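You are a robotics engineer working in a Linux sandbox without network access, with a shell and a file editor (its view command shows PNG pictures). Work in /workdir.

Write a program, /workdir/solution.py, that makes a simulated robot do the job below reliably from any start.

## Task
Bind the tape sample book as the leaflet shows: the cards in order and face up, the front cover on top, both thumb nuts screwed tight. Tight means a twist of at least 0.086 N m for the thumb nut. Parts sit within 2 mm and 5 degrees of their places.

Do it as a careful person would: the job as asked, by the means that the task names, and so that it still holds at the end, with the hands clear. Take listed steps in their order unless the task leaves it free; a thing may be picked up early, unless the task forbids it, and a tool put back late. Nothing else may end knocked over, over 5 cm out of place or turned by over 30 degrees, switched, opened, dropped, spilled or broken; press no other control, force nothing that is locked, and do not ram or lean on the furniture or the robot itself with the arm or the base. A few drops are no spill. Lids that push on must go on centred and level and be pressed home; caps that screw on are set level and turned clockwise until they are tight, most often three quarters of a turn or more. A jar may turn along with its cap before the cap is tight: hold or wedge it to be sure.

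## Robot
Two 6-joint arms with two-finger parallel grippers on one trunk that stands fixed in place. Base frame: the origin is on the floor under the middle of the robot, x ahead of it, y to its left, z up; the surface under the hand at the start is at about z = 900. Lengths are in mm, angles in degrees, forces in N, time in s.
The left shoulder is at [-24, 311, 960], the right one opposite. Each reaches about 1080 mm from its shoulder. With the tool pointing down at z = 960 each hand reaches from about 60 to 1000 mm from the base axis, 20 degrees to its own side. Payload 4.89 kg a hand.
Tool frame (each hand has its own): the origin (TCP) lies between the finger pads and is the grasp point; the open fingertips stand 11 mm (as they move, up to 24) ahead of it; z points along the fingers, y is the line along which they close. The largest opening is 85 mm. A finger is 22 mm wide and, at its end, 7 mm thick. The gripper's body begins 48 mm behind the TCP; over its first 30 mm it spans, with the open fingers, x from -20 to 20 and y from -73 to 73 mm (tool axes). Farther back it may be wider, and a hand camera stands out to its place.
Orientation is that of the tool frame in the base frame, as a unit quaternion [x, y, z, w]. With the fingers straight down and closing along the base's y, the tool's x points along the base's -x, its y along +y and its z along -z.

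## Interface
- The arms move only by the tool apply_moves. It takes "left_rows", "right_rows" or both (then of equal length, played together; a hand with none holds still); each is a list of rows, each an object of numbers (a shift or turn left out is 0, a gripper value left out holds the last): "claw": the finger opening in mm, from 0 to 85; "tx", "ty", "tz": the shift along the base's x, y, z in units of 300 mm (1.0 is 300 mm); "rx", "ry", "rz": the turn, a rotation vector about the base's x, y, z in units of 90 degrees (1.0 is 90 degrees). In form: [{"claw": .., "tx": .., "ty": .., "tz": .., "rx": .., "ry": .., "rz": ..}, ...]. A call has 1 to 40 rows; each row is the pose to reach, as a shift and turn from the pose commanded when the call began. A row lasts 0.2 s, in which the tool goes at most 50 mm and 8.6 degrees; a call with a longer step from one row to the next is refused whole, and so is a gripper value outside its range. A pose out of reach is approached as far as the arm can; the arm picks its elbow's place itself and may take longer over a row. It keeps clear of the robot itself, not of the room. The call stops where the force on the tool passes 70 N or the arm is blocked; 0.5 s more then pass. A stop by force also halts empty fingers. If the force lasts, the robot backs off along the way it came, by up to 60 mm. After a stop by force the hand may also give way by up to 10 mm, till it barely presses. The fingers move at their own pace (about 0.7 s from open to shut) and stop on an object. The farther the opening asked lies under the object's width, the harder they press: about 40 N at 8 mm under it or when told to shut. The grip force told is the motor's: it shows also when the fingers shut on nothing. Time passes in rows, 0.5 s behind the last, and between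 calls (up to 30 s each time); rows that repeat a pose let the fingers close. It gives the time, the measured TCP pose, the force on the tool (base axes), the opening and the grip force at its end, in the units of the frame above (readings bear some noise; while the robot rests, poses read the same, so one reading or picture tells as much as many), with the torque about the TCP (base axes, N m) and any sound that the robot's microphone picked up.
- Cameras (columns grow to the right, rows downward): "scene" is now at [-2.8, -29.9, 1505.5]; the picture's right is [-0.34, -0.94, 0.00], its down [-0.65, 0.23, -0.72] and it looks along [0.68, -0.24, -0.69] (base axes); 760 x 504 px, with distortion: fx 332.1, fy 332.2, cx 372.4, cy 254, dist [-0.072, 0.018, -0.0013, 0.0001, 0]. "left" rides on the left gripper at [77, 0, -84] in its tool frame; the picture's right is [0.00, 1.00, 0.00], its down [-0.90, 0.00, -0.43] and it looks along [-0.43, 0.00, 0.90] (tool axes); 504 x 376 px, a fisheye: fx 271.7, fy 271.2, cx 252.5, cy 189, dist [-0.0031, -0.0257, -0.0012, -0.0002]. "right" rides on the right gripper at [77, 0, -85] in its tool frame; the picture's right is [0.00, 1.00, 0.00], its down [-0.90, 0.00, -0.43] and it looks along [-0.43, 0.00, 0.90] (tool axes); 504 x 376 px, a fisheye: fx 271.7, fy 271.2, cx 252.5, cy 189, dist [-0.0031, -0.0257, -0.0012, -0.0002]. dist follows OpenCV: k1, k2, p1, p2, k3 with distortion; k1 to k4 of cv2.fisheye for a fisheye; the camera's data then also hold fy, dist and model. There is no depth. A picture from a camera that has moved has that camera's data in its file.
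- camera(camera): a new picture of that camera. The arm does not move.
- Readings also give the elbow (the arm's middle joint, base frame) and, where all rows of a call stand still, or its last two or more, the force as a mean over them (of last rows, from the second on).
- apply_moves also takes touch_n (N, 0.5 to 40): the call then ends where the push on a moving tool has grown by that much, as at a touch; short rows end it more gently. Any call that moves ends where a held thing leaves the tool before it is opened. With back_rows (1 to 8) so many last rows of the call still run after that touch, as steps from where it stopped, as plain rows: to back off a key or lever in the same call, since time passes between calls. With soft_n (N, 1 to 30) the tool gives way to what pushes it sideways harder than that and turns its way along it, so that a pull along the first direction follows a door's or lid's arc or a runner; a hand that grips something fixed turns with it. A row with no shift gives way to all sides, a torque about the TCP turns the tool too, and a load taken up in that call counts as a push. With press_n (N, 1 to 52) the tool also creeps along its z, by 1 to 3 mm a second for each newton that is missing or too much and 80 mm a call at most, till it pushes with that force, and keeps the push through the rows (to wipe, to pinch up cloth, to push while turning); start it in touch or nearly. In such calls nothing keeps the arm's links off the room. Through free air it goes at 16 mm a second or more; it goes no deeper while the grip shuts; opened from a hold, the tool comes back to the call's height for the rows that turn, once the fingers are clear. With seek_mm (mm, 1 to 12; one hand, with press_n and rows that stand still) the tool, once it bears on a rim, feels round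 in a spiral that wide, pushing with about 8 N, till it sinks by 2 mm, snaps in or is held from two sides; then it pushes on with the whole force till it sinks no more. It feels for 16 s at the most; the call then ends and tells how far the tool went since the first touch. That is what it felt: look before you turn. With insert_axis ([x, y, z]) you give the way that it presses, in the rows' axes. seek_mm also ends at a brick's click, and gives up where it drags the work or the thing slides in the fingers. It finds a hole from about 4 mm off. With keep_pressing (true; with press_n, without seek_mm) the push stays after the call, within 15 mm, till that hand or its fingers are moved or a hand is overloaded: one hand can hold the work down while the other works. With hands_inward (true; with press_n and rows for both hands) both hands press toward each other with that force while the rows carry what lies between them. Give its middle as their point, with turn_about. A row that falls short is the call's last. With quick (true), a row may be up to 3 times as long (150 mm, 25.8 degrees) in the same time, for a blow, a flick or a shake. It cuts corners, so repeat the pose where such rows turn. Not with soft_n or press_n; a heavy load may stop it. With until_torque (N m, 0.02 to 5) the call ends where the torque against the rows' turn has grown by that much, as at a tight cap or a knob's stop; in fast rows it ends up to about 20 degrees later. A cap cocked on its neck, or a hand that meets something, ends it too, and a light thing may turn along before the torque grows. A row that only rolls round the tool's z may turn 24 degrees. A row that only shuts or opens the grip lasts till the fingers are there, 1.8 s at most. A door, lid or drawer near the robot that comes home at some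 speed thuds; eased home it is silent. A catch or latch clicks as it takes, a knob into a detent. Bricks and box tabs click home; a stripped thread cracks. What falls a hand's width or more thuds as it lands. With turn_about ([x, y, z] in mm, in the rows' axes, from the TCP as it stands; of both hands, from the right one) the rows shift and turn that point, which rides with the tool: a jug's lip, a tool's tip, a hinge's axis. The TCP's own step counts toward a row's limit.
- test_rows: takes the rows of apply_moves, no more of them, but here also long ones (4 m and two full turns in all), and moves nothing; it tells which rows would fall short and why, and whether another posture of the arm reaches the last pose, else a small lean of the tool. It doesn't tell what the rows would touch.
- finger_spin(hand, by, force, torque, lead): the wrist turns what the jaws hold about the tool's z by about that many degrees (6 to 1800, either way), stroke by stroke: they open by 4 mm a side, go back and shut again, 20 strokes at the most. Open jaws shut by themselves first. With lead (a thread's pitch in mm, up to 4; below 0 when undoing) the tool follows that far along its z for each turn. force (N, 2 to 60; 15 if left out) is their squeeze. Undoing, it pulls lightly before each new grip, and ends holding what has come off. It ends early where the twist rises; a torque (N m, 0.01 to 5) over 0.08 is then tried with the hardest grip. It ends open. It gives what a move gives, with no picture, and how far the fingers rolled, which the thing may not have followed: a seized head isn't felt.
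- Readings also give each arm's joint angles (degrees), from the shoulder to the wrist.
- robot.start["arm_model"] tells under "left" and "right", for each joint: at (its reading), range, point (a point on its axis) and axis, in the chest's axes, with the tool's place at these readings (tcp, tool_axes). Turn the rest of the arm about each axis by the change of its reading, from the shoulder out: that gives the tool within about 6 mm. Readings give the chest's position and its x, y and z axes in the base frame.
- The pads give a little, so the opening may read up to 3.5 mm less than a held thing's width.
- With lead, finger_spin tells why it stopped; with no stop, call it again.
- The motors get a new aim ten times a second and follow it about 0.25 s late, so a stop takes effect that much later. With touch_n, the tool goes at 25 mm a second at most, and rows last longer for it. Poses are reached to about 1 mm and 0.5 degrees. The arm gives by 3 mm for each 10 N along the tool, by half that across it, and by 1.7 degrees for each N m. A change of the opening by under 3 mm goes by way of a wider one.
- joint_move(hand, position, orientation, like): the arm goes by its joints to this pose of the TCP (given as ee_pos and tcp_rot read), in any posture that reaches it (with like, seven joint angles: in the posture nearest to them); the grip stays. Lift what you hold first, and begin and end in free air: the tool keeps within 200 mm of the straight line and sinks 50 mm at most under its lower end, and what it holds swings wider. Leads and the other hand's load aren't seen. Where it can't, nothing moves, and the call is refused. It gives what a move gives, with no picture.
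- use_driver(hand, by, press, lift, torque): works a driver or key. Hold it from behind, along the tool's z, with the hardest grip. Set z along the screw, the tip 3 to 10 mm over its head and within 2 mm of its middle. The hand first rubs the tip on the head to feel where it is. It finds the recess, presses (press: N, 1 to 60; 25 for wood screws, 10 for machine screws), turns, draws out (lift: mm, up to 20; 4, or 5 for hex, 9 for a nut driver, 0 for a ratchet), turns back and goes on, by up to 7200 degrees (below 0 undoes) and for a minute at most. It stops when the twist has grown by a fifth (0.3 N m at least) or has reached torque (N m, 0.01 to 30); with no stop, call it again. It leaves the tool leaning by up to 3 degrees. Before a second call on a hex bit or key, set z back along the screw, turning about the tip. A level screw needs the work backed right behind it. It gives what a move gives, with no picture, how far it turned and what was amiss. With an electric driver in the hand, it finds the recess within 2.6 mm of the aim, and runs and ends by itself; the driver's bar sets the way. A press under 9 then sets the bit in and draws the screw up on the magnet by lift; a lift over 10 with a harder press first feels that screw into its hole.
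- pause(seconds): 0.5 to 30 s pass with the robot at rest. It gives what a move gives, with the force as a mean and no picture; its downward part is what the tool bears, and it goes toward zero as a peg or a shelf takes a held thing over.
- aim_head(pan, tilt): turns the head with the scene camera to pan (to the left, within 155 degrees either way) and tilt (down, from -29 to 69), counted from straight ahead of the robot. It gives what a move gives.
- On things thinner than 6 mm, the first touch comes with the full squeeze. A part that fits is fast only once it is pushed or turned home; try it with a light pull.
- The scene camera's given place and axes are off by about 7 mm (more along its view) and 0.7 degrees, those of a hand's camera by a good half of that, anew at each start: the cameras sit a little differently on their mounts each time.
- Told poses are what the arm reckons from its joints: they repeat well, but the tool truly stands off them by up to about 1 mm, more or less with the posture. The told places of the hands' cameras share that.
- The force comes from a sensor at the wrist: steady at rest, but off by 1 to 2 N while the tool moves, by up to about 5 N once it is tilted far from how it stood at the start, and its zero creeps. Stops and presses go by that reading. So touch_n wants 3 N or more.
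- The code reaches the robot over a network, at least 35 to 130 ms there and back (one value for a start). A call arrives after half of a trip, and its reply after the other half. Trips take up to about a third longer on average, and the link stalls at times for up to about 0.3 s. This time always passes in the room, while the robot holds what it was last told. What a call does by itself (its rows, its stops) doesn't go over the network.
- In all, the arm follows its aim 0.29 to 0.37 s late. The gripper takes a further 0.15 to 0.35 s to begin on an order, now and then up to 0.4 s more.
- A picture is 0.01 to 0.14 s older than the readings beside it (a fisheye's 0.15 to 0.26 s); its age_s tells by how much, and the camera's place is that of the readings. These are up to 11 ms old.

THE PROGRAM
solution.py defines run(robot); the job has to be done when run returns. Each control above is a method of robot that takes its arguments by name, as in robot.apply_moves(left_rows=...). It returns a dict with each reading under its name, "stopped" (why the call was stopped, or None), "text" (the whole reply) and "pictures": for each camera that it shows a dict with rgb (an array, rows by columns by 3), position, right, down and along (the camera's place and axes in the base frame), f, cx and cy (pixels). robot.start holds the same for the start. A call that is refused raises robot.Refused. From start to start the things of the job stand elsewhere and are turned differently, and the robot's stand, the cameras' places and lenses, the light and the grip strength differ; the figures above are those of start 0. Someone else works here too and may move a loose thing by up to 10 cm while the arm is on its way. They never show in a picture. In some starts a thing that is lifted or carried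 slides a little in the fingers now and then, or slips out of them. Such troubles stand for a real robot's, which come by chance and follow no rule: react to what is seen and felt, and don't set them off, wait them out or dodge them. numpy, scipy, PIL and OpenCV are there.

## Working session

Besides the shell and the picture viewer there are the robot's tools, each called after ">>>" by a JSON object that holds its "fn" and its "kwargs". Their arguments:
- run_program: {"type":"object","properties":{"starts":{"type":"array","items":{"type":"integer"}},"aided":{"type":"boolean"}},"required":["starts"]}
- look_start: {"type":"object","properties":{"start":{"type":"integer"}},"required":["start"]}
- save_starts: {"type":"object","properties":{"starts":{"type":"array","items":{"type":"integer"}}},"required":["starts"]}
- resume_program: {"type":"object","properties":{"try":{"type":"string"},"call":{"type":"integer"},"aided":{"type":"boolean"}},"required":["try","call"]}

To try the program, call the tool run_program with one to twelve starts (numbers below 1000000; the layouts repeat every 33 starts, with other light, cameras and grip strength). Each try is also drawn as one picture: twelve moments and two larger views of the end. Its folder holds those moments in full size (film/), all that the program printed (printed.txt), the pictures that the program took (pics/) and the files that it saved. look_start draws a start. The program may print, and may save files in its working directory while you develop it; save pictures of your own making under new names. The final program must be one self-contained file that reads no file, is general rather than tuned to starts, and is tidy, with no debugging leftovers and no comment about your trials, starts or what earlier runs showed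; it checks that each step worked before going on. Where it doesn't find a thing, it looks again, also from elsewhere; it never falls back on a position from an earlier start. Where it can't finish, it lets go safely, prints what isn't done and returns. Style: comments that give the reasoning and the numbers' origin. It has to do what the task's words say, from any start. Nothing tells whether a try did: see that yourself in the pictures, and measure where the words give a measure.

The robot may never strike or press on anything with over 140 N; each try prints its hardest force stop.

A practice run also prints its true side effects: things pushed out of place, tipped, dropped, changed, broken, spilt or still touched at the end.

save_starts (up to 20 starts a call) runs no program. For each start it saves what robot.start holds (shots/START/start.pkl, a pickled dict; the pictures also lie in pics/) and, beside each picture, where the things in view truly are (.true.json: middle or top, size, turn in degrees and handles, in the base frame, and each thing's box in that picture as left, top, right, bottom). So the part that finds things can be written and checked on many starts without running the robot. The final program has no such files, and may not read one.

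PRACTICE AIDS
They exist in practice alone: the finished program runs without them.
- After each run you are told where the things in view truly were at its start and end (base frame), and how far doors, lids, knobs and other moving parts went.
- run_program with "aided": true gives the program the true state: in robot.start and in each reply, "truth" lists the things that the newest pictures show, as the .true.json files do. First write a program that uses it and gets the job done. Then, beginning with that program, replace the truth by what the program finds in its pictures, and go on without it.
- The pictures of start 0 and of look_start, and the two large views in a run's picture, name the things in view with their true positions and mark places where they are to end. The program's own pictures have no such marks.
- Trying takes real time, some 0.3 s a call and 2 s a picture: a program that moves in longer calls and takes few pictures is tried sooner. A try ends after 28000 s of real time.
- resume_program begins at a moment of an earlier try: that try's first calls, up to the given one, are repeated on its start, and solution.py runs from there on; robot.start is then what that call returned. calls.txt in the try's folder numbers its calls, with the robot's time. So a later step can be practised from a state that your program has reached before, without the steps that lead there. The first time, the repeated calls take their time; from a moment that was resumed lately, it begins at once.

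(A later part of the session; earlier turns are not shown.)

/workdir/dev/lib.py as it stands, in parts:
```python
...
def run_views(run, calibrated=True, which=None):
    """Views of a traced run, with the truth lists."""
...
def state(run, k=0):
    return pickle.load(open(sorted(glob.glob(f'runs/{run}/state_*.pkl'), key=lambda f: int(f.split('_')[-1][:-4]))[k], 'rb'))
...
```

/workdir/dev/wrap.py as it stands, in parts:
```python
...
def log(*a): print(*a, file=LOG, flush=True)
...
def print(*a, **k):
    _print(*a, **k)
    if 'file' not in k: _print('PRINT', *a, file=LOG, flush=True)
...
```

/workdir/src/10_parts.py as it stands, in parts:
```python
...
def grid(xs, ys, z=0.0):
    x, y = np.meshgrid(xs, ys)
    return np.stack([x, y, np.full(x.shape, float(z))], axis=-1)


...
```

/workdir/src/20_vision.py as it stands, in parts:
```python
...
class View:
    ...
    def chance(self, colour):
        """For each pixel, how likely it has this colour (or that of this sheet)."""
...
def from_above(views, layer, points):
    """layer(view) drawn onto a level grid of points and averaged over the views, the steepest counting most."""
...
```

>>> {"fn": "run_program", "kwargs": {"starts": [29,25,30,1,3,5,7,8,24,32,12,23], "aided": true}}

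```text
start 29: the program ran to its end; ended at 1122 s after 535 calls; force stops 0; side effects: none; picture: runs/026_start29/film.png
truly, at the start (base frame, mm): back cover middle [621.0, -394.0, 918.0], turned 14.0 degrees; red swatch card middle [338.0, -352.0, 915.0], turned 169.0 degrees; orange swatch card middle [825.0, -447.0, 915.0], turned -173.0 degrees; yellow swatch card middle [303.0, -525.0, 915.0], turned 169.0 degrees; green swatch card middle [804.0, -272.0, 915.0], turned -173.0 degrees; blue swatch card middle [355.0, -266.0, 915.0], turned 169.0 degrees; purple swatch card middle [836.0, -534.0, 915.0], turned -173.0 degrees; pink swatch card middle [321.0, -439.0, 915.0], turned 169.0 degrees; front cover middle [815.0, -363.0, 916.0], turned -173.0 degrees; thumb nut middle [647.0, -314.0, 906.0], turned 177.0 degrees; thumb nut middle [578.0, -289.0, 906.0], turned 43.0 degrees; card rest middle [329.0, -396.0, 907.0], turned 169.0 degrees; sample book leaflet middle [590.0, -694.0, 1033.0], turned 180.0 degrees; top drawer middle [500.0, -425.0, 779.0], slid to 0.0 (shut 0.0, open 475.0)
truly, at the end (base frame, mm): back cover middle [619.0, -394.0, 918.0], turned -10.0 degrees; red swatch card middle [618.0, -398.0, 905.0], turned -10.0 degrees; orange swatch card middle [618.0, -398.0, 908.0], turned -10.0 degrees; yellow swatch card middle [618.0, -398.0, 911.0], turned -11.0 degrees; green swatch card middle [619.0, -397.0, 914.0], turned -10.0 degrees; blue swatch card middle [619.0, -398.0, 917.0], turned -10.0 degrees; purple swatch card middle [619.0, -398.0, 920.0], turned -11.0 degrees; pink swatch card middle [619.0, -398.0, 923.0], turned -11.0 degrees; front cover middle [619.0, -394.0, 927.0], turned -11.0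 degrees; thumb nut middle [671.0, -386.0, 935.0], turned 168.0 degrees; thumb nut middle [573.0, -368.0, 935.0], turned 37.0 degrees; card rest middle [820.0, -404.0, 907.0], turned -173.0 degrees; sample book leaflet middle [590.0, -694.0, 1033.0], turned 180.0 degrees; top drawer middle [500.0, -425.0, 779.0], slid to 0.0 (shut 0.0, open 475.0); card rest middle [343.0, -374.0, 907.0], turned 169.0 degrees
truly, parts that move: top drawer slides from 0 (shut) to 475 (open) mm: 0 at the start, 0 to 0 on the way, 0 at the end; second drawer slides from 0 (shut) to 475 (open) mm: 0 at the start, 0 to 0 on the way, 0 at the end
Nut 1 bears a twist of 0.16 N m.
Nut 2 bears a twist of 0.18 N m.
The book is bound and both nuts are tight.

start 25: the program ran to its end; ended at 1020 s after 654 calls; force stops 0; side effects: none; picture: runs/026_start25/film.png
truly, at the start (base frame, mm): back cover middle [627.0, -233.0, 918.0], turned -4.0 degrees; red swatch card middle [371.0, -229.0, 915.0], turned 174.0 degrees; orange swatch card middle [904.0, -300.0, 915.0], turned 174.0 degrees; yellow swatch card middle [353.0, -404.0, 915.0], turned 174.0 degrees; green swatch card middle [923.0, -125.0, 915.0], turned 174.0 degrees; blue swatch card middle [379.0, -141.0, 915.0], turned 174.0 degrees; purple swatch card middle [894.0, -387.0, 915.0], turned 174.0 degrees; pink swatch card middle [362.0, -317.0, 915.0], turned 174.0 degrees; front cover middle [913.0, -216.0, 916.0], turned 174.0 degrees; thumb nut middle [766.0, -232.0, 906.0], turned -153.0 degrees; thumb nut middle [483.0, -277.0, 906.0], turned -169.0 degrees; sample book leaflet middle [687.0, -549.0, 1033.0], turned -180.0 degrees; card rest middle [366.0, -273.0, 907.0], turned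 174.0 degrees; top drawer middle [550.0, -275.0, 779.0], slid to 0.0 (shut 0.0, open 475.0)
truly, at the end (base frame, mm): back cover middle [677.0, -256.0, 918.0], turned -8.0 degrees; red swatch card middle [677.0, -260.0, 905.0], turned -7.0 degrees; orange swatch card middle [677.0, -260.0, 908.0], turned -7.0 degrees; yellow swatch card middle [677.0, -260.0, 911.0], turned -7.0 degrees; green swatch card middle [677.0, -260.0, 914.0], turned -7.0 degrees; blue swatch card middle [677.0, -260.0, 917.0], turned -8.0 degrees; purple swatch card middle [677.0, -260.0, 920.0], turned -7.0 degrees; pink swatch card middle [677.0, -260.0, 923.0], turned -7.0 degrees; front cover middle [677.0, -256.0, 927.0], turned -7.0 degrees; thumb nut middle [766.0, -232.0, 906.0], turned -153.0 degrees; thumb nut middle [630.0, -233.0, 936.0], turned -167.0 degrees; sample book leaflet middle [681.0, -552.0, 1033.0], turned 180.0 degrees; card rest middle [909.0, -256.0, 907.0], turned 174.0 degrees; letter i block middle [1209.0, -293.0, 916.0], turned -173.0 degrees; diamond block middle [1261.0, -349.0, 916.0], turned 177.0 degrees; letter o block middle [1209.0, -237.0, 916.0], turned 174.0 degrees
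truly, parts that move: top drawer slides from 0 (shut) to 475 (open) mm: 0 at the start, 0 to 0 on the way, 0 at the end; second drawer slides from 0 (shut) to 475 (open) mm: 0 at the start, 0 to 0 on the way, 0 at the end
Trouble: the right arm fell short
Trouble: the nut has slid in the fingers
Trouble: the right arm fell short
Trouble: the right arm fell short
Trouble: the right arm fell short
Trouble: the right arm fell short
Trouble: the right arm fell short
Trouble: the right arm fell short
Trouble: the right arm fell short
Trouble: the right arm fell short
Trouble: the right arm fell short
Trouble: the right arm fell short
The hands could not be cleared: the right arm fell short
Not done: screw on nut 2, tighten nut 1, tighten nut 2

start 30: the program ran to its end; ended at 888 s after 372 calls; force stops 0; side effects: none; picture: runs/026_start30/film.png
truly, at the start (base frame, mm): back cover middle [647.0, -336.0, 918.0], turned 97.0 degrees; red swatch card middle [513.0, -259.0, 915.0], turned 167.0 degrees; orange swatch card middle [848.0, -349.0, 915.0], turned -174.0 degrees; yellow swatch card middle [473.0, -430.0, 915.0], turned 167.0 degrees; green swatch card middle [831.0, -174.0, 915.0], turned -174.0 degrees; blue swatch card middle [533.0, -173.0, 915.0], turned 167.0 degrees; purple swatch card middle [856.0, -436.0, 915.0], turned -174.0 degrees; pink swatch card middle [493.0, -345.0, 915.0], turned 167.0 degrees; front cover middle [839.0, -265.0, 916.0], turned -174.0 degrees; thumb nut middle [719.0, -278.0, 906.0], turned -104.0 degrees; thumb nut middle [732.0, -320.0, 906.0], turned -150.0 degrees; card rest middle [503.0, -302.0, 907.0], turned 167.0 degrees; sample book leaflet middle [679.0, -599.0, 1033.0],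 turned -179.0 degrees
truly, at the end (base frame, mm): back cover middle [647.0, -338.0, 918.0], turned 167.0 degrees; red swatch card middle [647.0, -334.0, 905.0], turned 167.0 degrees; orange swatch card middle [647.0, -335.0, 908.0], turned 167.0 degrees; yellow swatch card middle [647.0, -334.0, 911.0], turned 167.0 degrees; green swatch card middle [647.0, -334.0, 914.0], turned 167.0 degrees; blue swatch card middle [647.0, -334.0, 917.0], turned 167.0 degrees; purple swatch card middle [647.0, -334.0, 920.0], turned 167.0 degrees; pink swatch card middle [647.0, -334.0, 923.0], turned 167.0 degrees; front cover middle [646.0, -338.0, 927.0], turned 167.0 degrees; thumb nut middle [594.0, -343.0, 935.0], turned -26.0 degrees; thumb nut middle [692.0, -366.0, 935.0], turned -69.0 degrees; card rest middle [503.0, -302.0, 907.0], turned 167.0 degrees; sample book leaflet middle [679.0, -599.0, 1033.0], turned -179.0 degrees; top drawer middle [600.0, -325.0, 779.0], slid to 0.0 (shut 0.0, open 475.0); card rest middle [843.0, -306.0, 907.0], turned -174.0 degrees; second drawer middle [600.0, -325.0, 635.0], slid to 0.0 (shut 0.0, open 475.0)
truly, parts that move: top drawer slides from 0 (shut) to 475 (open) mm: 0 at the start, 0 to 0 on the way, 0 at the end; second drawer slides from 0 (shut) to 475 (open) mm: 0 at the start, 0 to 0 on the way, 0 at the end
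Nut 1 bears a twist of 0.18 N m.
Nut 2 bears a twist of 0.14 N m.
The book is bound and both nuts are tight.

start 1: the program ran to its end; ended at 841 s after 357 calls; force stops 0; side effects: none; picture: runs/026_start1/film.png
truly, at the start (base frame, mm): back cover middle [669.0, -387.0, 918.0], turned 175.0 degrees; red swatch card middle [478.0, -313.0, 915.0], turned -179.0 degrees; orange swatch card middle [859.0, -394.0, 915.0], turned 178.0 degrees; yellow swatch card middle [482.0, -489.0, 915.0], turned -179.0 degrees; green swatch card middle [866.0, -218.0, 915.0], turned 178.0 degrees; blue swatch card middle [476.0, -225.0, 915.0], turned -179.0 degrees; purple swatch card middle [856.0, -482.0, 915.0], turned 178.0 degrees; pink swatch card middle [480.0, -401.0, 915.0], turned -179.0 degrees; front cover middle [862.0, -310.0, 916.0], turned 178.0 degrees; thumb nut middle [736.0, -255.0, 906.0], turned 164.0 degrees; thumb nut middle [657.0, -297.0, 906.0], turned 164.0 degrees; sample book leaflet middle [650.0, -641.0, 1033.0], turned 179.0 degrees; card rest middle [479.0, -357.0, 907.0], turned -179.0 degrees
truly, at the end (base frame, mm): back cover middle [669.0, -390.0, 918.0], turned -175.0 degrees; red swatch card middle [669.0, -387.0, 905.0], turned -176.0 degrees; orange swatch card middle [669.0, -387.0, 908.0], turned -176.0 degrees; yellow swatch card middle [668.0, -387.0, 911.0], turned -176.0 degrees; green swatch card middle [669.0, -387.0, 914.0], turned -175.0 degrees; blue swatch card middle [669.0, -387.0, 917.0], turned -176.0 degrees; purple swatch card middle [669.0, -387.0, 920.0], turned -176.0 degrees; pink swatch card middle [669.0, -387.0, 923.0], turned -176.0 degrees; front cover middle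 [669.0, -390.0, 927.0], turned -176.0 degrees; thumb nut middle [621.0, -411.0, 935.0], turned -170.0 degrees; thumb nut middle [720.0, -403.0, 935.0], turned -173.0 degrees; card rest middle [479.0, -357.0, 907.0], turned -179.0 degrees; sample book leaflet middle [650.0, -641.0, 1033.0], turned 179.0 degrees; card rest middle [861.0, -351.0, 907.0], turned 178.0 degrees; top drawer middle [600.0, -375.0, 779.0], slid to 0.0 (shut 0.0, open 475.0); second drawer middle [600.0, -375.0, 635.0], slid to 0.0 (shut 0.0, open 475.0)
truly, parts that move: top drawer slides from 0 (shut) to 475 (open) mm: 0 at the start, 0 to 0 on the way, 0 at the end; second drawer slides from 0 (shut) to 475 (open) mm: 0 at the start, 0 to 0 on the way, 0 at the end
Nut 1 bears a twist of 0.18 N m.
Nut 2 bears a twist of 0.18 N m.
The book is bound and both nuts are tight.

start 3: the program ran to its end; ended at 1024 s after 447 calls; force stops 0; side effects: none; picture: runs/026_start3/film.png
truly, at the start (base frame, mm): back cover middle [682.0, -274.0, 918.0], turned -71.0 degrees; red swatch card middle [469.0, -203.0, 915.0], turned -179.0 degrees; orange swatch card middle [839.0, -299.0, 915.0], turned -179.0 degrees; yellow swatch card middle [474.0, -379.0, 915.0], turned -179.0 degrees; green swatch card middle [836.0, -123.0, 915.0], turned -179.0 degrees; blue swatch card middle [467.0, -115.0, 915.0], turned -179.0 degrees; purple swatch card middle [841.0, -387.0, 915.0], turned -179.0 degrees; pink swatch card middle [471.0, -291.0, 915.0], turned -179.0 degrees; front cover middle [838.0, -214.0, 916.0], turned -179.0 degrees; thumb nut middle [590.0, -234.0, 906.0], turned 165.0 degrees; thumb nut middle [667.0, -131.0, 906.0], turned -19.0 degrees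; card rest middle [470.0, -248.0, 907.0], turned -179.0 degrees; sample book leaflet middle [629.0, -548.0, 1033.0], turned 180.0 degrees; top drawer middle [550.0, -275.0, 779.0], slid to 0.0 (shut 0.0, open 475.0)
truly, at the end (base frame, mm): back cover middle [678.0, -274.0, 918.0], turned -161.0 degrees; red swatch card middle [677.0, -270.0, 905.0], turned -161.0 degrees; orange swatch card middle [677.0, -270.0, 908.0], turned -161.0 degrees; yellow swatch card middle [677.0, -270.0, 911.0], turned -161.0 degrees; green swatch card middle [677.0, -271.0, 914.0], turned -161.0 degrees; blue swatch card middle [677.0, -270.0, 917.0], turned -161.0 degrees; purple swatch card middle [677.0, -270.0, 920.0], turned -161.0 degrees; pink swatch card middle [677.0, -270.0, 923.0], turned -161.0 degrees; front cover middle [678.0, -274.0, 927.0], turned -161.0 degrees; thumb nut middle [731.0, -274.0, 935.0], turned 90.0 degrees; thumb nut middle [636.0, -306.0, 935.0], turned -92.0 degrees; card rest middle [470.0, -248.0, 907.0], turned -179.0 degrees; sample book leaflet middle [629.0, -548.0, 1033.0], turned 180.0 degrees; card rest middle [838.0, -255.0, 907.0], turned -179.0 degrees; top drawer middle [550.0, -275.0, 779.0], slid to 0.0 (shut 0.0, open 475.0)
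truly, parts that move: top drawer slides from 0 (shut) to 475 (open) mm: 0 at the start, 0 to 0 on the way, 0 at the end; second drawer slides from 0 (shut) to 475 (open) mm: 0 at the start, 0 to 0 on the way, 0 at the end
Trouble: stopped in row 3 (right hand): the held thing left the tool; the commanded pose is now the measured one
Nut 1 bears a twist of 0.13 N m.
Nut 1 bears a twist of 0.17 N m.
Nut 2 bears a twist of 0.19 N m.
The book is bound and both nuts are tight.

start 5: the program ran to its end; ended at 1918 s after 797 calls; force stops 0; side effects: none; picture: runs/026_start5/film.png
truly, at the start (base frame, mm): back cover middle [629.0, -400.0, 918.0], turned 173.0 degrees; red swatch card middle [334.0, -313.0, 915.0], turned -174.0 degrees; orange swatch card middle [830.0, -385.0, 915.0], turned -178.0 degrees; yellow swatch card middle [352.0, -488.0, 915.0], turned -174.0 degrees; green swatch card middle [824.0, -209.0, 915.0], turned -178.0 degrees; blue swatch card middle [325.0, -225.0, 915.0], turned -174.0 degrees; purple swatch card middle [834.0, -473.0, 915.0], turned -178.0 degrees; pink swatch card middle [343.0, -400.0, 915.0], turned -174.0 degrees; front cover middle [827.0, -300.0, 916.0], turned -178.0 degrees; thumb nut middle [514.0, -339.0, 906.0], turned -175.0 degrees; thumb nut middle [442.0, -329.0, 906.0], turned 169.0 degrees; card rest middle [339.0, -357.0, 907.0], turned -174.0 degrees
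truly, at the end (base frame, mm): back cover middle [624.0, -413.0, 918.0], turned -172.0 degrees; red swatch card middle [623.0, -409.0, 905.0], turned -172.0 degrees; orange swatch card middle [623.0, -409.0, 908.0], turned -172.0 degrees; yellow swatch card middle [623.0, -409.0, 911.0], turned -172.0 degrees; green swatch card middle [623.0, -410.0, 914.0], turned -171.0 degrees; blue swatch card middle [623.0, -409.0, 917.0], turned -171.0 degrees; purple swatch card middle [623.0, -410.0, 920.0], turned -172.0 degrees; pink swatch card middle [623.0, -409.0, 923.0], turned -172.0 degrees; front cover middle [624.0, -413.0, 927.0], turned -172.0 degrees; thumb nut middle [676.0, -422.0, 935.0], turned -157.0 degrees; thumb nut middle [577.0, -437.0, 935.0], turned -169.0 degrees; sample book leaflet middle [585.0, -640.0, 1033.0], turned 180.0 degrees; card rest middle [339.0, -357.0, 907.0], turned -174.0 degrees; top drawer middle [500.0, -375.0, 779.0], slid to 0.0 (shut 0.0, open 475.0); card rest middle [829.0, -341.0, 907.0], turned -178.0 degrees
truly, parts that move: top drawer slides from 0 (shut) to 475 (open) mm: 0 at the start, 0 to 0 on the way, 0 at the end; second drawer slides from 0 (shut) to 475 (open) mm: 0 at the start, 0 to 0 on the way, 0 at the end
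Nut 1 bears a twist of 0.11 N m.
Nut 1 bears a twist of 0.12 N m.
Nut 1 bears a twist of 0.09 N m.
Nut 1 bears a twist of 0.09 N m.
Nut 1 bears a twist of 0.06 N m.
Nut 1 bears a twist of 0.06 N m.
Nut 1 bears a twist of 0.11 N m.
Nut 1 bears a twist of 0.12 N m.
Nut 1 bears a twist of 0.12 N m.
Nut 1 bears a twist of 0.10 N m.
Nut 1 bears a twist of 0.13 N m.
Nut 1 bears a twist of 0.13 N m.
Nut 1 bears a twist of 0.17 N m.
Nut 2 bears a twist of 0.13 N m.
Nut 2 bears a twist of 0.17 N m.
The book is bound and both nuts are tight.

start 7: the program ran to its end; ended at 1043 s after 505 calls; force stops 0; side effects: none; picture: runs/026_start7/film.png
truly, at the start (base frame, mm): back cover middle [594.0, -460.0, 918.0], turned 166.0 degrees; red swatch card middle [313.0, -346.0, 915.0], turned -171.0 degrees; orange swatch card middle [811.0, -427.0, 915.0], turned 178.0 degrees; yellow swatch card middle [340.0, -520.0, 915.0], turned -171.0 degrees; green swatch card middle [818.0, -252.0, 915.0], turned 178.0 degrees; blue swatch card middle [299.0, -259.0, 915.0], turned -171.0 degrees; purple swatch card middle [808.0, -515.0, 915.0], turned 178.0 degrees; pink swatch card middle [326.0, -433.0, 915.0], turned -171.0 degrees; front cover middle [815.0, -343.0, 916.0], turned 178.0 degrees; thumb nut middle [633.0, -314.0, 906.0], turned 164.0 degrees; thumb nut middle [506.0, -318.0, 906.0], turned -78.0 degrees; card rest middle [320.0, -390.0, 907.0], turned -171.0 degrees; top drawer middle [500.0, -425.0, 779.0], slid to 0.0 (shut 0.0, open 475.0)
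truly, at the end (base frame, mm): back cover middle [583.0, -444.0, 918.0], turned 176.0 degrees; red swatch card middle [583.0, -440.0, 905.0], turned 176.0 degrees; orange swatch card middle [583.0, -440.0, 908.0], turned 176.0 degrees; yellow swatch card middle [583.0, -440.0, 911.0], turned 176.0 degrees; green swatch card middle [583.0, -441.0, 914.0], turned 176.0 degrees; blue swatch card middle [583.0, -441.0, 917.0], turned 176.0 degrees; purple swatch card middle [583.0, -440.0, 920.0], turned 176.0 degrees; pink swatch card middle [583.0, -441.0, 923.0], turned 176.0 degrees; front cover middle [583.0, -444.0, 927.0], turned 176.0 degrees; thumb nut middle [532.0, -458.0, 935.0], turned -9.0 degrees; thumb nut middle [632.0, -464.0, 935.0], turned -57.0 degrees; card rest middle [320.0, -390.0, 907.0], turned -171.0 degrees; sample book leaflet middle [712.0, -691.0, 1033.0], turned -180.0 degrees; top drawer middle [500.0, -425.0, 779.0], slid to 0.0 (shut 0.0, open 475.0); card rest middle [813.0, -384.0, 907.0], turned 178.0 degrees; second drawer middle [500.0, -425.0, 635.0], slid to 0.0 (shut 0.0, open 475.0)
truly, parts that move: top drawer slides from 0 (shut) to 475 (open) mm: 0 at the start, 0 to 0 on the way, 0 at the end; second drawer slides from 0 (shut) to 475 (open) mm: 0 at the start, 0 to 0 on the way, 0 at the end
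Trouble: stopped in row 8 (right hand): the held thing left the tool; the commanded pose is now the measured one
Trouble: the fingers didn't get hold of the nut
Nut 1 bears a twist of 0.18 N m.
Nut 2 bears a twist of 0.18 N m.
The book is bound and both nuts are tight.

start 8: the program ran to its end; ended at 881 s after 444 calls; force stops 0; side effects: none; picture: runs/026_start8/film.png
truly, at the start (base frame, mm): back cover middle [581.0, -307.0, 918.0], turned -6.0 degrees; red swatch card middle [376.0, -212.0, 915.0], turned -175.0 degrees; orange swatch card middle [839.0, -285.0, 915.0], turned -171.0 degrees; yellow swatch card middle [392.0, -387.0, 915.0], turned -175.0 degrees; green swatch card middle [812.0, -112.0, 915.0], turned -171.0 degrees; blue swatch card middle [369.0, -124.0, 915.0], turned -175.0 degrees; purple swatch card middle [853.0, -372.0, 915.0], turned -171.0 degrees; pink swatch card middle [384.0, -299.0, 915.0], turned -175.0 degrees; front cover middle [826.0, -202.0, 916.0], turned -171.0 degrees; thumb nut middle [620.0, -204.0, 906.0], turned -143.0 degrees; thumb nut middle [565.0, -134.0, 906.0], turned -165.0 degrees; card rest middle [380.0, -256.0, 907.0], turned -175.0 degrees; sample book leaflet middle [640.0, -544.0, 1033.0], turned 180.0 degrees
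truly, at the end (base frame, mm): back cover middle [581.0, -309.0, 918.0], turned -23.0 degrees; red swatch card middle [580.0, -313.0, 905.0], turned -23.0 degrees; orange swatch card middle [580.0, -313.0, 908.0], turned -23.0 degrees; yellow swatch card middle [580.0, -313.0, 911.0], turned -23.0 degrees; green swatch card middle [580.0, -313.0, 914.0], turned -24.0 degrees; blue swatch card middle [580.0, -313.0, 917.0], turned -24.0 degrees; purple swatch card middle [580.0, -313.0, 920.0], turned -24.0 degrees; pink swatch card middle [580.0, -313.0, 923.0], turned -24.0 degrees; front cover middle [581.0, -310.0, 927.0], turned -24.0 degrees; thumb nut middle [620.0, -204.0, 906.0], turned -143.0 degrees; thumb nut middle [542.0, -274.0, 936.0], turned -165.0 degrees; sample book leaflet middle [577.0, -554.0, 1033.0], turned -180.0 degrees; card rest middle [380.0, -256.0, 907.0], turned -175.0 degrees; top drawer middle [550.0, -275.0, 779.0], slid to 0.0 (shut 0.0, open 475.0); card rest middle [832.0, -243.0, 907.0], turned -171.0 degrees; second drawer middle [550.0, -275.0, 635.0], slid to 0.0 (shut 0.0, open 475.0)
truly, parts that move: top drawer slides from 0 (shut) to 475 (open) mm: 0 at the start, 0 to 0 on the way, 0 at the end; second drawer slides from 0 (shut) to 475 (open) mm: 0 at the start, 0 to 0 on the way, 0 at the end
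Trouble: the right arm fell short
Trouble: row 1 steps farther than a row can; nothing moved
Trouble: the right arm fell short
Trouble: row 1 steps farther than a row can; nothing moved
Trouble: the right arm fell short
Trouble: row 1 steps farther than a row can; nothing moved
Trouble: the right arm fell short
Trouble: the fingers didn't get hold of the nut
Trouble: the right arm fell short
Trouble: row 1 steps farther than a row can; nothing moved
Trouble: the right arm fell short
Trouble: row 1 steps farther than a row can; nothing moved
Not done: screw on nut 2, tighten nut 1, tighten nut 2

start 24: the program ran to its end; ended at 1036 s after 468 calls; force stops 5, the hardest at 86 N; side effects: none; picture: runs/026_start24/film.png
truly, at the start (base frame, mm): back cover middle [661.0, -369.0, 918.0], turned -146.0 degrees; red swatch card middle [463.0, -312.0, 915.0], turned 172.0 degrees; orange swatch card middle [912.0, -392.0, 915.0], turned 162.0 degrees; yellow swatch card middle [440.0, -486.0, 915.0], turned 172.0 degrees; green swatch card middle [967.0, -225.0, 915.0], turned 162.0 degrees; blue swatch card middle [475.0, -225.0, 915.0], turned 172.0 degrees; purple swatch card middle [884.0, -476.0, 915.0], turned 162.0 degrees; pink swatch card middle [451.0, -399.0, 915.0], turned 172.0 degrees; front cover middle [939.0, -312.0, 916.0], turned 162.0 degrees; thumb nut middle [748.0, -228.0, 906.0], turned -161.0 degrees; thumb nut middle [763.0, -267.0, 906.0], turned -152.0 degrees; card rest middle [457.0, -356.0, 907.0], turned 172.0 degrees; sample book leaflet middle [665.0, -646.0, 1033.0], turned -179.0 degrees; top drawer middle [600.0, -375.0, 779.0], slid to 0.0 (shut 0.0, open 475.0)
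truly, at the end (base frame, mm): back cover middle [664.0, -370.0, 918.0], turned -150.0 degrees; red swatch card middle [663.0, -367.0, 905.0], turned -150.0 degrees; orange swatch card middle [663.0, -367.0, 908.0], turned -150.0 degrees; yellow swatch card middle [663.0, -366.0, 911.0], turned -150.0 degrees; green swatch card middle [663.0, -366.0, 914.0], turned -149.0 degrees; blue swatch card middle [663.0, -366.0, 917.0], turned -150.0 degrees; purple swatch card middle [663.0, -366.0, 920.0], turned -150.0 degrees; pink swatch card middle [662.0, -366.0, 923.0], turned -150.0 degrees; front cover middle [664.0, -369.0, 927.0], turned -150.0 degrees; thumb nut middle [630.0, -409.0, 935.0], turned -156.0 degrees; thumb nut middle [716.0, -359.0, 935.0], turned -142.0 degrees; card rest middle [450.0, -338.0, 907.0], turned 171.0 degrees; top drawer middle [600.0, -375.0, 779.0], slid to 0.0 (shut 0.0, open 475.0); card rest middle [926.0, -351.0, 907.0], turned 162.0 degrees; sample book leaflet middle [321.0, -625.0, 1033.0], turned -176.0 degrees; second drawer middle [600.0, -375.0, 635.0], slid to 0.0 (shut 0.0, open 475.0)
truly, parts that move: top drawer slides from 0 (shut) to 475 (open) mm: 0 at the start, 0 to 0 on the way, 0 at the end; second drawer slides from 0 (shut) to 475 (open) mm: 0 at the start, 0 to 0 on the way, 0 at the end
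Trouble: stopped in row 12 (right hand): the force on the tool passed its limit at 86 N (the readings are from after the stop); the commanded pose is now the measured one
Trouble: stopped in row 11 (right hand): the force on the tool passed its limit at 72 N (the readings are from after the stop); the commanded pose is now the measured one
Trouble: stopped in row 11 (right hand): the force on the tool passed its limit at 72 N (the readings are from after the stop); the commanded pose is now the measured one
Trouble: stopped in row 11 (right hand): the force on the tool passed its limit at 72 N (the readings are from after the stop); the commanded pose is now the measured one
Trouble: stopped in row 11 (right hand): the force on the tool passed its limit at 72 N (the readings are from after the stop); the commanded pose is now the measured one
Trouble: stopped in row 4 (right hand): the arm was blocked (forearm on something outside); the commanded pose is now the measured one
Nut 1 bears a twist of 0.18 N m.
Nut 2 bears a twist of 0.20 N m.
The book is bound and both nuts are tight.

start 32: the program ran to its end; ended at 2028 s after 841 calls; force stops 0; side effects: none; picture: runs/026_start32/film.png
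truly, at the start (base frame, mm): back cover middle [559.0, -380.0, 918.0], turned -16.0 degrees; red swatch card middle [343.0, -239.0, 915.0], turned -179.0 degrees; orange swatch card middle [873.0, -340.0, 915.0], turned -176.0 degrees; yellow swatch card middle [346.0, -415.0, 915.0], turned -179.0 degrees; green swatch card middle [862.0, -164.0, 915.0], turned -176.0 degrees; blue swatch card middle [342.0, -151.0, 915.0], turned -179.0 degrees; purple swatch card middle [879.0, -428.0, 915.0], turned -176.0 degrees; pink swatch card middle [345.0, -327.0, 915.0], turned -179.0 degrees; front cover middle [868.0, -256.0, 916.0], turned -176.0 degrees; thumb nut middle [585.0, -215.0, 906.0], turned -167.0 degrees; thumb nut middle [471.0, -197.0, 906.0], turned -95.0 degrees; card rest middle [344.0, -284.0, 907.0], turned -179.0 degrees; sample book leaflet middle [590.0, -594.0, 1033.0], turned 180.0 degrees
truly, at the end (base frame, mm): back cover middle [592.0, -413.0, 918.0], turned -7.0 degrees; red swatch card middle [591.0, -417.0, 905.0], turned -7.0 degrees; orange swatch card middle [592.0, -417.0, 908.0], turned -7.0 degrees; yellow swatch card middle [591.0, -417.0, 911.0], turned -7.0 degrees; green swatch card middle [591.0, -416.0, 914.0], turned -7.0 degrees; blue swatch card middle [591.0, -417.0, 917.0], turned -7.0 degrees; purple swatch card middle [591.0, -417.0, 920.0], turned -7.0 degrees; pink swatch card middle [591.0, -417.0, 923.0], turned -8.0 degrees; front cover middle [592.0, -413.0, 927.0], turned -8.0 degrees; thumb nut middle [544.0, -390.0, 935.0], turned -138.0 degrees; thumb nut middle [644.0, -403.0, 935.0], turned -62.0 degrees; sample book leaflet middle [546.0, -604.0, 1033.0], turned -180.0 degrees; card rest middle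 [870.0, -296.0, 907.0], turned -176.0 degrees; top drawer middle [500.0, -325.0, 779.0], slid to 0.0 (shut 0.0, open 475.0); card rest middle [348.0, -270.0, 907.0], turned -176.0 degrees
truly, parts that move: top drawer slides from 0 (shut) to 475 (open) mm: 0 at the start, 0 to 0 on the way, 0 at the end; second drawer slides from 0 (shut) to 475 (open) mm: 0 at the start, 0 to 0 on the way, 0 at the end
Trouble: the right arm fell short
Trouble: the fingers didn't get hold of the nut
Trouble: the nut has slid in the fingers
Nut 1 bears a twist of 0.11 N m.
Nut 1 bears a twist of 0.08 N m.
Nut 1 bears a twist of 0.09 N m.
Nut 1 bears a twist of 0.12 N m.
Nut 1 bears a twist of 0.11 N m.
Nut 1 bears a twist of 0.11 N m.
Nut 1 bears a twist of 0.12 N m.
Nut 1 bears a twist of 0.13 N m.
Nut 1 bears a twist of 0.13 N m.
Nut 1 bears a twist of 0.15 N m.
Nut 2 bears a twist of 0.14 N m.
The book is bound and both nuts are tight.

start 12: the program ran to its end; ended at 894 s after 361 calls; force stops 0; side effects: none; picture: runs/026_start12/film.png
truly, at the start (base frame, mm): back cover middle [613.0, -363.0, 918.0], turned -148.0 degrees; red swatch card middle [439.0, -305.0, 915.0], turned 168.0 degrees; orange swatch card middle [818.0, -402.0, 915.0], turned -174.0 degrees; yellow swatch card middle [403.0, -477.0, 915.0], turned 168.0 degrees; green swatch card middle [801.0, -227.0, 915.0], turned -174.0 degrees; blue swatch card middle [456.0, -219.0, 915.0], turned 168.0 degrees; purple swatch card middle [826.0, -490.0, 915.0], turned -174.0 degrees; pink swatch card middle [421.0, -391.0, 915.0], turned 168.0 degrees; front cover middle [810.0, -318.0, 916.0], turned -174.0 degrees; thumb nut middle [686.0, -249.0, 906.0], turned -94.0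 degrees; thumb nut middle [578.0, -239.0, 906.0], turned 178.0 degrees; card rest middle [430.0, -348.0, 907.0], turned 168.0 degrees; sample book leaflet middle [627.0, -646.0, 1033.0], turned -179.0 degrees
truly, at the end (base frame, mm): back cover middle [614.0, -360.0, 918.0], turned -151.0 degrees; red swatch card middle [612.0, -357.0, 905.0], turned -151.0 degrees; orange swatch card middle [612.0, -357.0, 908.0], turned -151.0 degrees; yellow swatch card middle [612.0, -357.0, 911.0], turned -151.0 degrees; green swatch card middle [613.0, -357.0, 914.0], turned -151.0 degrees; blue swatch card middle [613.0, -357.0, 917.0], turned -151.0 degrees; purple swatch card middle [612.0, -357.0, 920.0], turned -151.0 degrees; pink swatch card middle [612.0, -357.0, 923.0], turned -151.0 degrees; front cover middle [614.0, -360.0, 927.0], turned -151.0 degrees; thumb nut middle [666.0, -351.0, 935.0], turned -99.0 degrees; thumb nut middle [578.0, -399.0, 935.0], turned 175.0 degrees; card rest middle [430.0, -348.0, 907.0], turned 168.0 degrees; sample book leaflet middle [627.0, -646.0, 1033.0], turned -179.0 degrees; card rest middle [814.0, -359.0, 907.0], turned -174.0 degrees; top drawer middle [550.0, -375.0, 779.0], slid to 0.0 (shut 0.0, open 475.0); second drawer middle [550.0, -375.0, 635.0], slid to 0.0 (shut 0.0, open 475.0)
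truly, parts that move: top drawer slides from 0 (shut) to 475 (open) mm: 0 at the start, 0 to 0 on the way, 0 at the end; second drawer slides from 0 (shut) to 475 (open) mm: 0 at the start, 0 to 0 on the way, 0 at the end
Nut 1 bears a twist of 0.22 N m.
Nut 2 bears a twist of 0.19 N m.
The book is bound and both nuts are tight.

start 23: the program ran to its end; ended at 1515 s after 574 calls; force stops 0; side effects: none; picture: runs/026_start23/film.png
truly, at the start (base frame, mm): back cover middle [657.0, -332.0, 918.0], turned -123.0 degrees; red swatch card middle [438.0, -209.0, 915.0], turned 179.0 degrees; orange swatch card middle [847.0, -300.0, 915.0], turned 168.0 degrees; yellow swatch card middle [433.0, -385.0, 915.0], turned 179.0 degrees; green swatch card middle [884.0, -128.0, 915.0], turned 168.0 degrees; blue swatch card middle [440.0, -121.0, 915.0], turned 179.0 degrees; purple swatch card middle [829.0, -386.0, 915.0], turned 168.0 degrees; pink swatch card middle [436.0, -297.0, 915.0], turned 179.0 degrees; front cover middle [865.0, -218.0, 916.0], turned 168.0 degrees; thumb nut middle [542.0, -284.0, 906.0], turned -145.0 degrees; thumb nut middle [629.0, -143.0, 906.0], turned 157.0 degrees; sample book leaflet middle [622.0, -549.0, 1033.0], turned 180.0 degrees; card rest middle [437.0, -254.0, 907.0], turned 179.0 degrees
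truly, at the end (base frame, mm): back cover middle [660.0, -332.0, 918.0], turned -156.0 degrees; red swatch card middle [658.0, -329.0, 905.0], turned -155.0 degrees; orange swatch card middle [658.0, -329.0, 908.0], turned -155.0 degrees; yellow swatch card middle [658.0, -329.0, 911.0], turned -155.0 degrees; green swatch card middle [658.0, -330.0, 914.0], turned -156.0 degrees; blue swatch card middle [658.0, -329.0, 917.0], turned -156.0 degrees; purple swatch card middle [658.0, -329.0, 920.0], turned -156.0 degrees; pink swatch card middle [658.0, -329.0, 923.0], turned -156.0 degrees; front cover middle [660.0, -332.0, 927.0], turned -156.0 degrees; thumb nut middle [712.0, -327.0, 935.0], turned -166.0 degrees; thumb nut middle [621.0, -368.0, 935.0], turned 130.0 degrees; sample book leaflet middle [622.0, -549.0, 1033.0], turned 180.0 degrees; card rest middle [437.0, -254.0, 907.0], turned 179.0 degrees; card rest middle [856.0, -258.0, 907.0], turned 168.0 degrees; top drawer middle [550.0, -275.0, 779.0], slid to 0.0 (shut 0.0, open 475.0)
truly, parts that move: top drawer slides from 0 (shut) to 475 (open) mm: 0 at the start, 0 to 0 on the way, 0 at the end; second drawer slides from 0 (shut) to 475 (open) mm: 0 at the start, 0 to 0 on the way, 0 at the end
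Trouble: the red sheet isn't in the hand as it should be
Trouble: the front sheet isn't in the hand as it should be
Trouble: the front sheet isn't in the hand as it should be
Nut 1 bears a twist of 0.13 N m.
Nut 1 bears a twist of 0.14 N m.
Nut 2 bears a twist of 0.08 N m.
Nut 2 bears a twist of 0.15 N m.
The book is bound and both nuts are tight.
```

```bash
cd /workdir; grep -n -E "PRINT|STEP|TRUE sample|REFUSED" runs/026_start24/log.txt | cut -c1-200 | head -50; n=$(grep -n "limit at 86" runs/026_start24/log.txt | head -1 | cut -d: -f1); sed -n "$((n-14)),$((n+14))p" runs/026_start24/log.txt | cut -c1-230
```

```text
1:STEP prepare
21:      TRUE sample book leaflet [665.0, -646.0, 1033.0] -179.0 0
35:STEP bind red
68:STEP bind orange
104:STEP bind yellow
139:STEP bind green
179:STEP bind blue
214:STEP bind purple
247:STEP bind pink
279:STEP bind front
314:STEP start_nut 0
385:STEP start_nut 1
405:PRINT Trouble: stopped in row 12 (right hand): the force on the tool passed its limit at 86 N (the readings are from after the stop); the commanded pose is now the measured one
409:      TRUE sample book leaflet [662.0, -654.0, 1033.0] -180.0 0
427:PRINT Trouble: stopped in row 11 (right hand): the force on the tool passed its limit at 72 N (the readings are from after the stop); the commanded pose is now the measured one
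448:PRINT Trouble: stopped in row 11 (right hand): the force on the tool passed its limit at 72 N (the readings are from after the stop); the commanded pose is now the measured one
469:PRINT Trouble: stopped in row 11 (right hand): the force on the tool passed its limit at 72 N (the readings are from after the stop); the commanded pose is now the measured one
490:PRINT Trouble: stopped in row 11 (right hand): the force on the tool passed its limit at 72 N (the readings are from after the stop); the commanded pose is now the measured one
515:      TRUE sample book leaflet [585.0, -632.0, 1033.0] 179.0 0
520:      TRUE sample book leaflet [570.0, -627.0, 1033.0] 179.0 0
522:PRINT Trouble: stopped in row 4 (right hand): the arm was blocked (forearm on something outside); the commanded pose is now the measured one
527:      TRUE sample book leaflet [489.0, -616.0, 1033.0] 179.0 0
546:      TRUE sample book leaflet [489.0, -623.0, 1037.0] 179.0 3
549:      TRUE sample book leaflet [452.0, -628.0, 1033.0] 177.0 0
555:      TRUE sample book leaflet [318.0, -624.0, 1033.0] -174.0 0
558:      TRUE sample book leaflet [321.0, -625.0, 1033.0] -175.0 0
628:STEP tighten 0
663:PRINT Nut 1 bears a twist of 0.18 N m.
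664:STEP tighten 1
701:PRINT Nut 2 bears a twist of 0.20 N m.
707:PRINT The book is bound and both nuts are tight.
231 t482 R apply travel<look_from<look_at_nut<nut_on [694.3, -408.5, 975.9] F [0.4, -0.6, 0.2] Mz -0.01 w 85.3 j -11.1 -11.2  
232 camera look<look_from<look_at_nut<nut_on 71
      NutFit nut_on [ 634.42 -404.57  930.5 ] share 0.10 False
233 t483 R apply travel<look_from<look_at_nut<nut_on [669.2, -408.4, 976.7] F [0.6, -0.4, 0.2] Mz -0.02 w 85.3 j -11.6 -11.7  
234 camera look<look_from<look_at_nut<nut_on 72
      NutFit nut_on [ 634.48 -406.2   930.5 ] share 0.10 False
235 t486 R apply travel<look_from<<genexpr><survey [370.1, -299.7, 1130.2] F [0.2, -0.6, 0.0] Mz -0.03 w 85.3 j -2.6 -2.6  
236 camera look<look_from<<genexpr><survey 73
237 t488 R apply travel<look_from<<genexpr><survey [519.5, -300.1, 1130.4] F [-0.1, -0.6, 0.3] Mz -0.01 w 85.3 j -1.8 -1.9  
238 camera look<look_from<<genexpr><survey 74
239 t490 R apply travel<look_from<<genexpr><survey [679.9, -299.7, 1130.1] F [0.3, -0.8, 0.1] Mz 0.0 w 85.3 j -1.3 -1.4  
240 camera look<look_from<<genexpr><survey 75
241 t492 R apply travel<look_from<<genexpr><survey [840.2, -300.2, 1130.0] F [0.4, -1.5, -0.3] Mz 0.04 w 85.3 j -1.1 -1.0  
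242 camera look<look_from<<genexpr><survey 76
243 t496 R apply travel<look_from<look_at_nut<sight_nut [674.6, -560.3, 992.5] F [0.8, 4.6, 2.8] Mz 0.01 w 85.5 j -24.1 -26.7 STOP stopped in row 12 (right hand): the force on the tool passed its limit at 86 N (the readings are fr
PRINT Trouble: stopped in row 12 (right hand): the force on the tool passed its limit at 86 N (the readings are from after the stop); the commanded pose is now the measured one
244 t497 R pause rest<let_go<_p [673.8, -558.2, 992.5] F [0.4, 2.5, 1.1] Mz 0.0 w 85.5 j -24.2 -26.8  
245 t501 R apply travel<look_from<close_look<sight [663.8, -368.3, 976.7] F [0.0, -0.5, 0.5] Mz -0.01 w 85.3 j -8.0 -39.3  
246 camera look<look_from<close_look<sight 77
      TRUE sample book leaflet [662.0, -654.0, 1033.0] -180.0 0
      Fit close_look front [ 662.82 -367.68  929.24] yaw -148.51 tilt 1.30 share 0.82 [22, 17, 32, 42]
      Fit settled front [ 662.79 -367.65  929.26] yaw -148.52 tilt 0.83 share 0.83 [22, 17, 33, 42]
247 t505 R apply travel<look_from<look_at_nut<nut_on [694.8, -408.7, 976.5] F [0.3, 0.1, 0.2] Mz -0.01 w 85.3 j -11.2 -11.4  
248 camera look<look_from<look_at_nut<nut_on 78
      NutFit nut_on [ 629.03 -408.26  930.5 ] share 0.00 False
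249 t506 R apply travel<look_from<look_at_nut<nut_on [669.3, -408.1, 976.4] F [0.0, -0.4, 0.6] Mz -0.01 w 85.3 j -11.5 -11.7  
250 camera look<look_from<look_at_nut<nut_on 79
      NutFit nut_on [ 632.55 -404.05  930.5 ] share 0.13 False
251 t509 R apply travel<look_from<<genexpr><survey [370.8, -300.3, 1129.6] F [0.3, -0.7, 0.1] Mz 0.0 w 85.3 j -2.6 -2.8  
```

View /workdir/runs/026_start24/film.png

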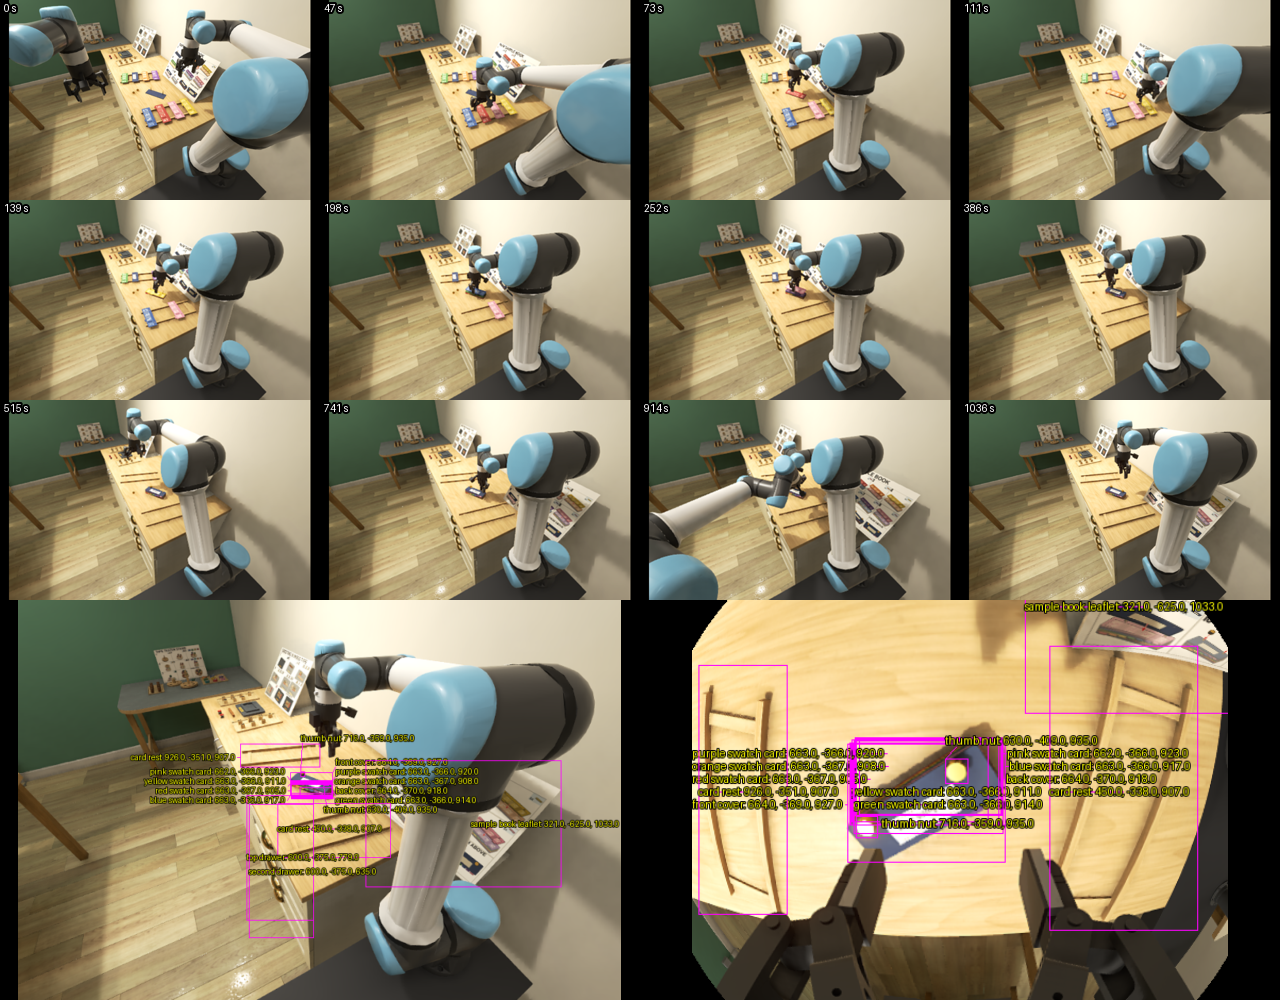

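```bash
cd /workdir; cat > /tmp/lf.py <<'E'
exec(open('/workdir/dev/lib.py').read())
for r in sorted(glob.glob('runs/026_*')):
    run=os.path.basename(r); S=state(run,0)
    tr=[l.split('leaflet')[1].strip() for l in open(r+'/log.txt') if 'TRUE sample' in l]
    c=eval(tr[0].split(']')[0]+']')
    print(run, np.round(S['leaflet']), 'true', (c[1]+104, c[0]-216, c[0]+216), tr[0].split(']')[1], len(tr), 'nuts', [n[:2,3].round() for n in S['nuts']])
E
python3 /tmp/lf.py
```

```text
026_start1 [-552.  436.  868.] true (-537.0, 434.0, 866.0)  179.0 0 1 nuts [array([ 656., -298.]), array([ 733., -258.])]
026_start12 [-552.  428.  848.] true (-542.0, 411.0, 843.0)  -179.0 0 1 nuts [array([ 576., -240.])]
026_start23 [-456.  404.  780.] true (-445.0, 406.0, 838.0)  180.0 0 1 nuts [array([ 541., -286.]), array([ 400., -244.])]
026_start24 [-604.  464.  900.] true (-542.0, 449.0, 881.0)  -179.0 0 9 nuts [array([ 760., -269.]), array([ 454., -584.])]
026_start25 [-492.  468.  908.] true (-445.0, 471.0, 903.0)  -180.0 0 4 nuts [array([ 812., -472.]), array([ 482., -276.])]
026_start29 [-644.  372.  812.] true (-590.0, 374.0, 806.0)  180.0 0 1 nuts [array([ 750., -624.]), array([ 576., -291.])]
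026_start3 [-452.  416.  808.] true (-444.0, 413.0, 845.0)  180.0 0 1 nuts [array([ 590., -236.]), array([ 434., -238.])]
026_start30 [-504.  464.  900.] true (-495.0, 463.0, 895.0)  -179.0 0 1 nuts [array([ 728., -320.]), array([ 718., -280.])]
026_start32 [-516.  372.  808.] true (-490.0, 374.0, 806.0)  180.0 0 10 nuts [array([ 278., -276.])]
026_start5 [-548.  364.  800.] true (-536.0, 369.0, 801.0)  180.0 0 1 nuts [array([ 442., -328.]), array([ 516., -340.])]
026_start7 [-640.  496.  948.] true (-587.0, 496.0, 928.0)  -180.0 0 1 nuts [array([ 505., -318.]), array([ 632., -312.])]
026_start8 [-480.  420.  856.] true (-440.0, 424.0, 856.0)  180.0 0 6 nuts [array([ 766., -460.]), array([ 415., -242.])]
```

```bash
cd /workdir; cat > /tmp/lf2.py <<'E'
exec(open('/workdir/dev/lib.py').read())
rows=[]
for run in ('026_start24','026_start25','026_start1'):
    L,o=run_views(run,calibrated=False); V=L[:4]
    xs,ys=np.arange(220,1020,2.),np.arange(-300,-760,-2.); g=grid(xs,ys,900)
    rgb=np.dstack([from_above(V,lambda v:v.rgb[...,c].astype(np.float32),g) for c in range(3)])
    grey=from_above(V,lambda v:v.chance('grey'),g); wood=from_above(V,lambda v:v.chance('wood'),g)
    rows.append(np.hstack([rgb,np.dstack([grey*255]*3),np.dstack([wood*255]*3)]))
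    print(run,o.wood,[round(v.blown,2) for v in V])
Image.fromarray(np.vstack(rows).clip(0,255).astype(np.uint8)).save('/tmp/o.png')
E
python3 /tmp/lf2.py
```

```text
026_start24 [ 0.26 -0.5 ] [0.02, 0.05, 0.0, 0.18]
026_start25 [ 0.37 -0.5 ] [0.3, 0.37, 0.29, 0.53]
026_start1 [ 0.31 -0.47] [0.0, 0.0, 0.0, 0.02]
```

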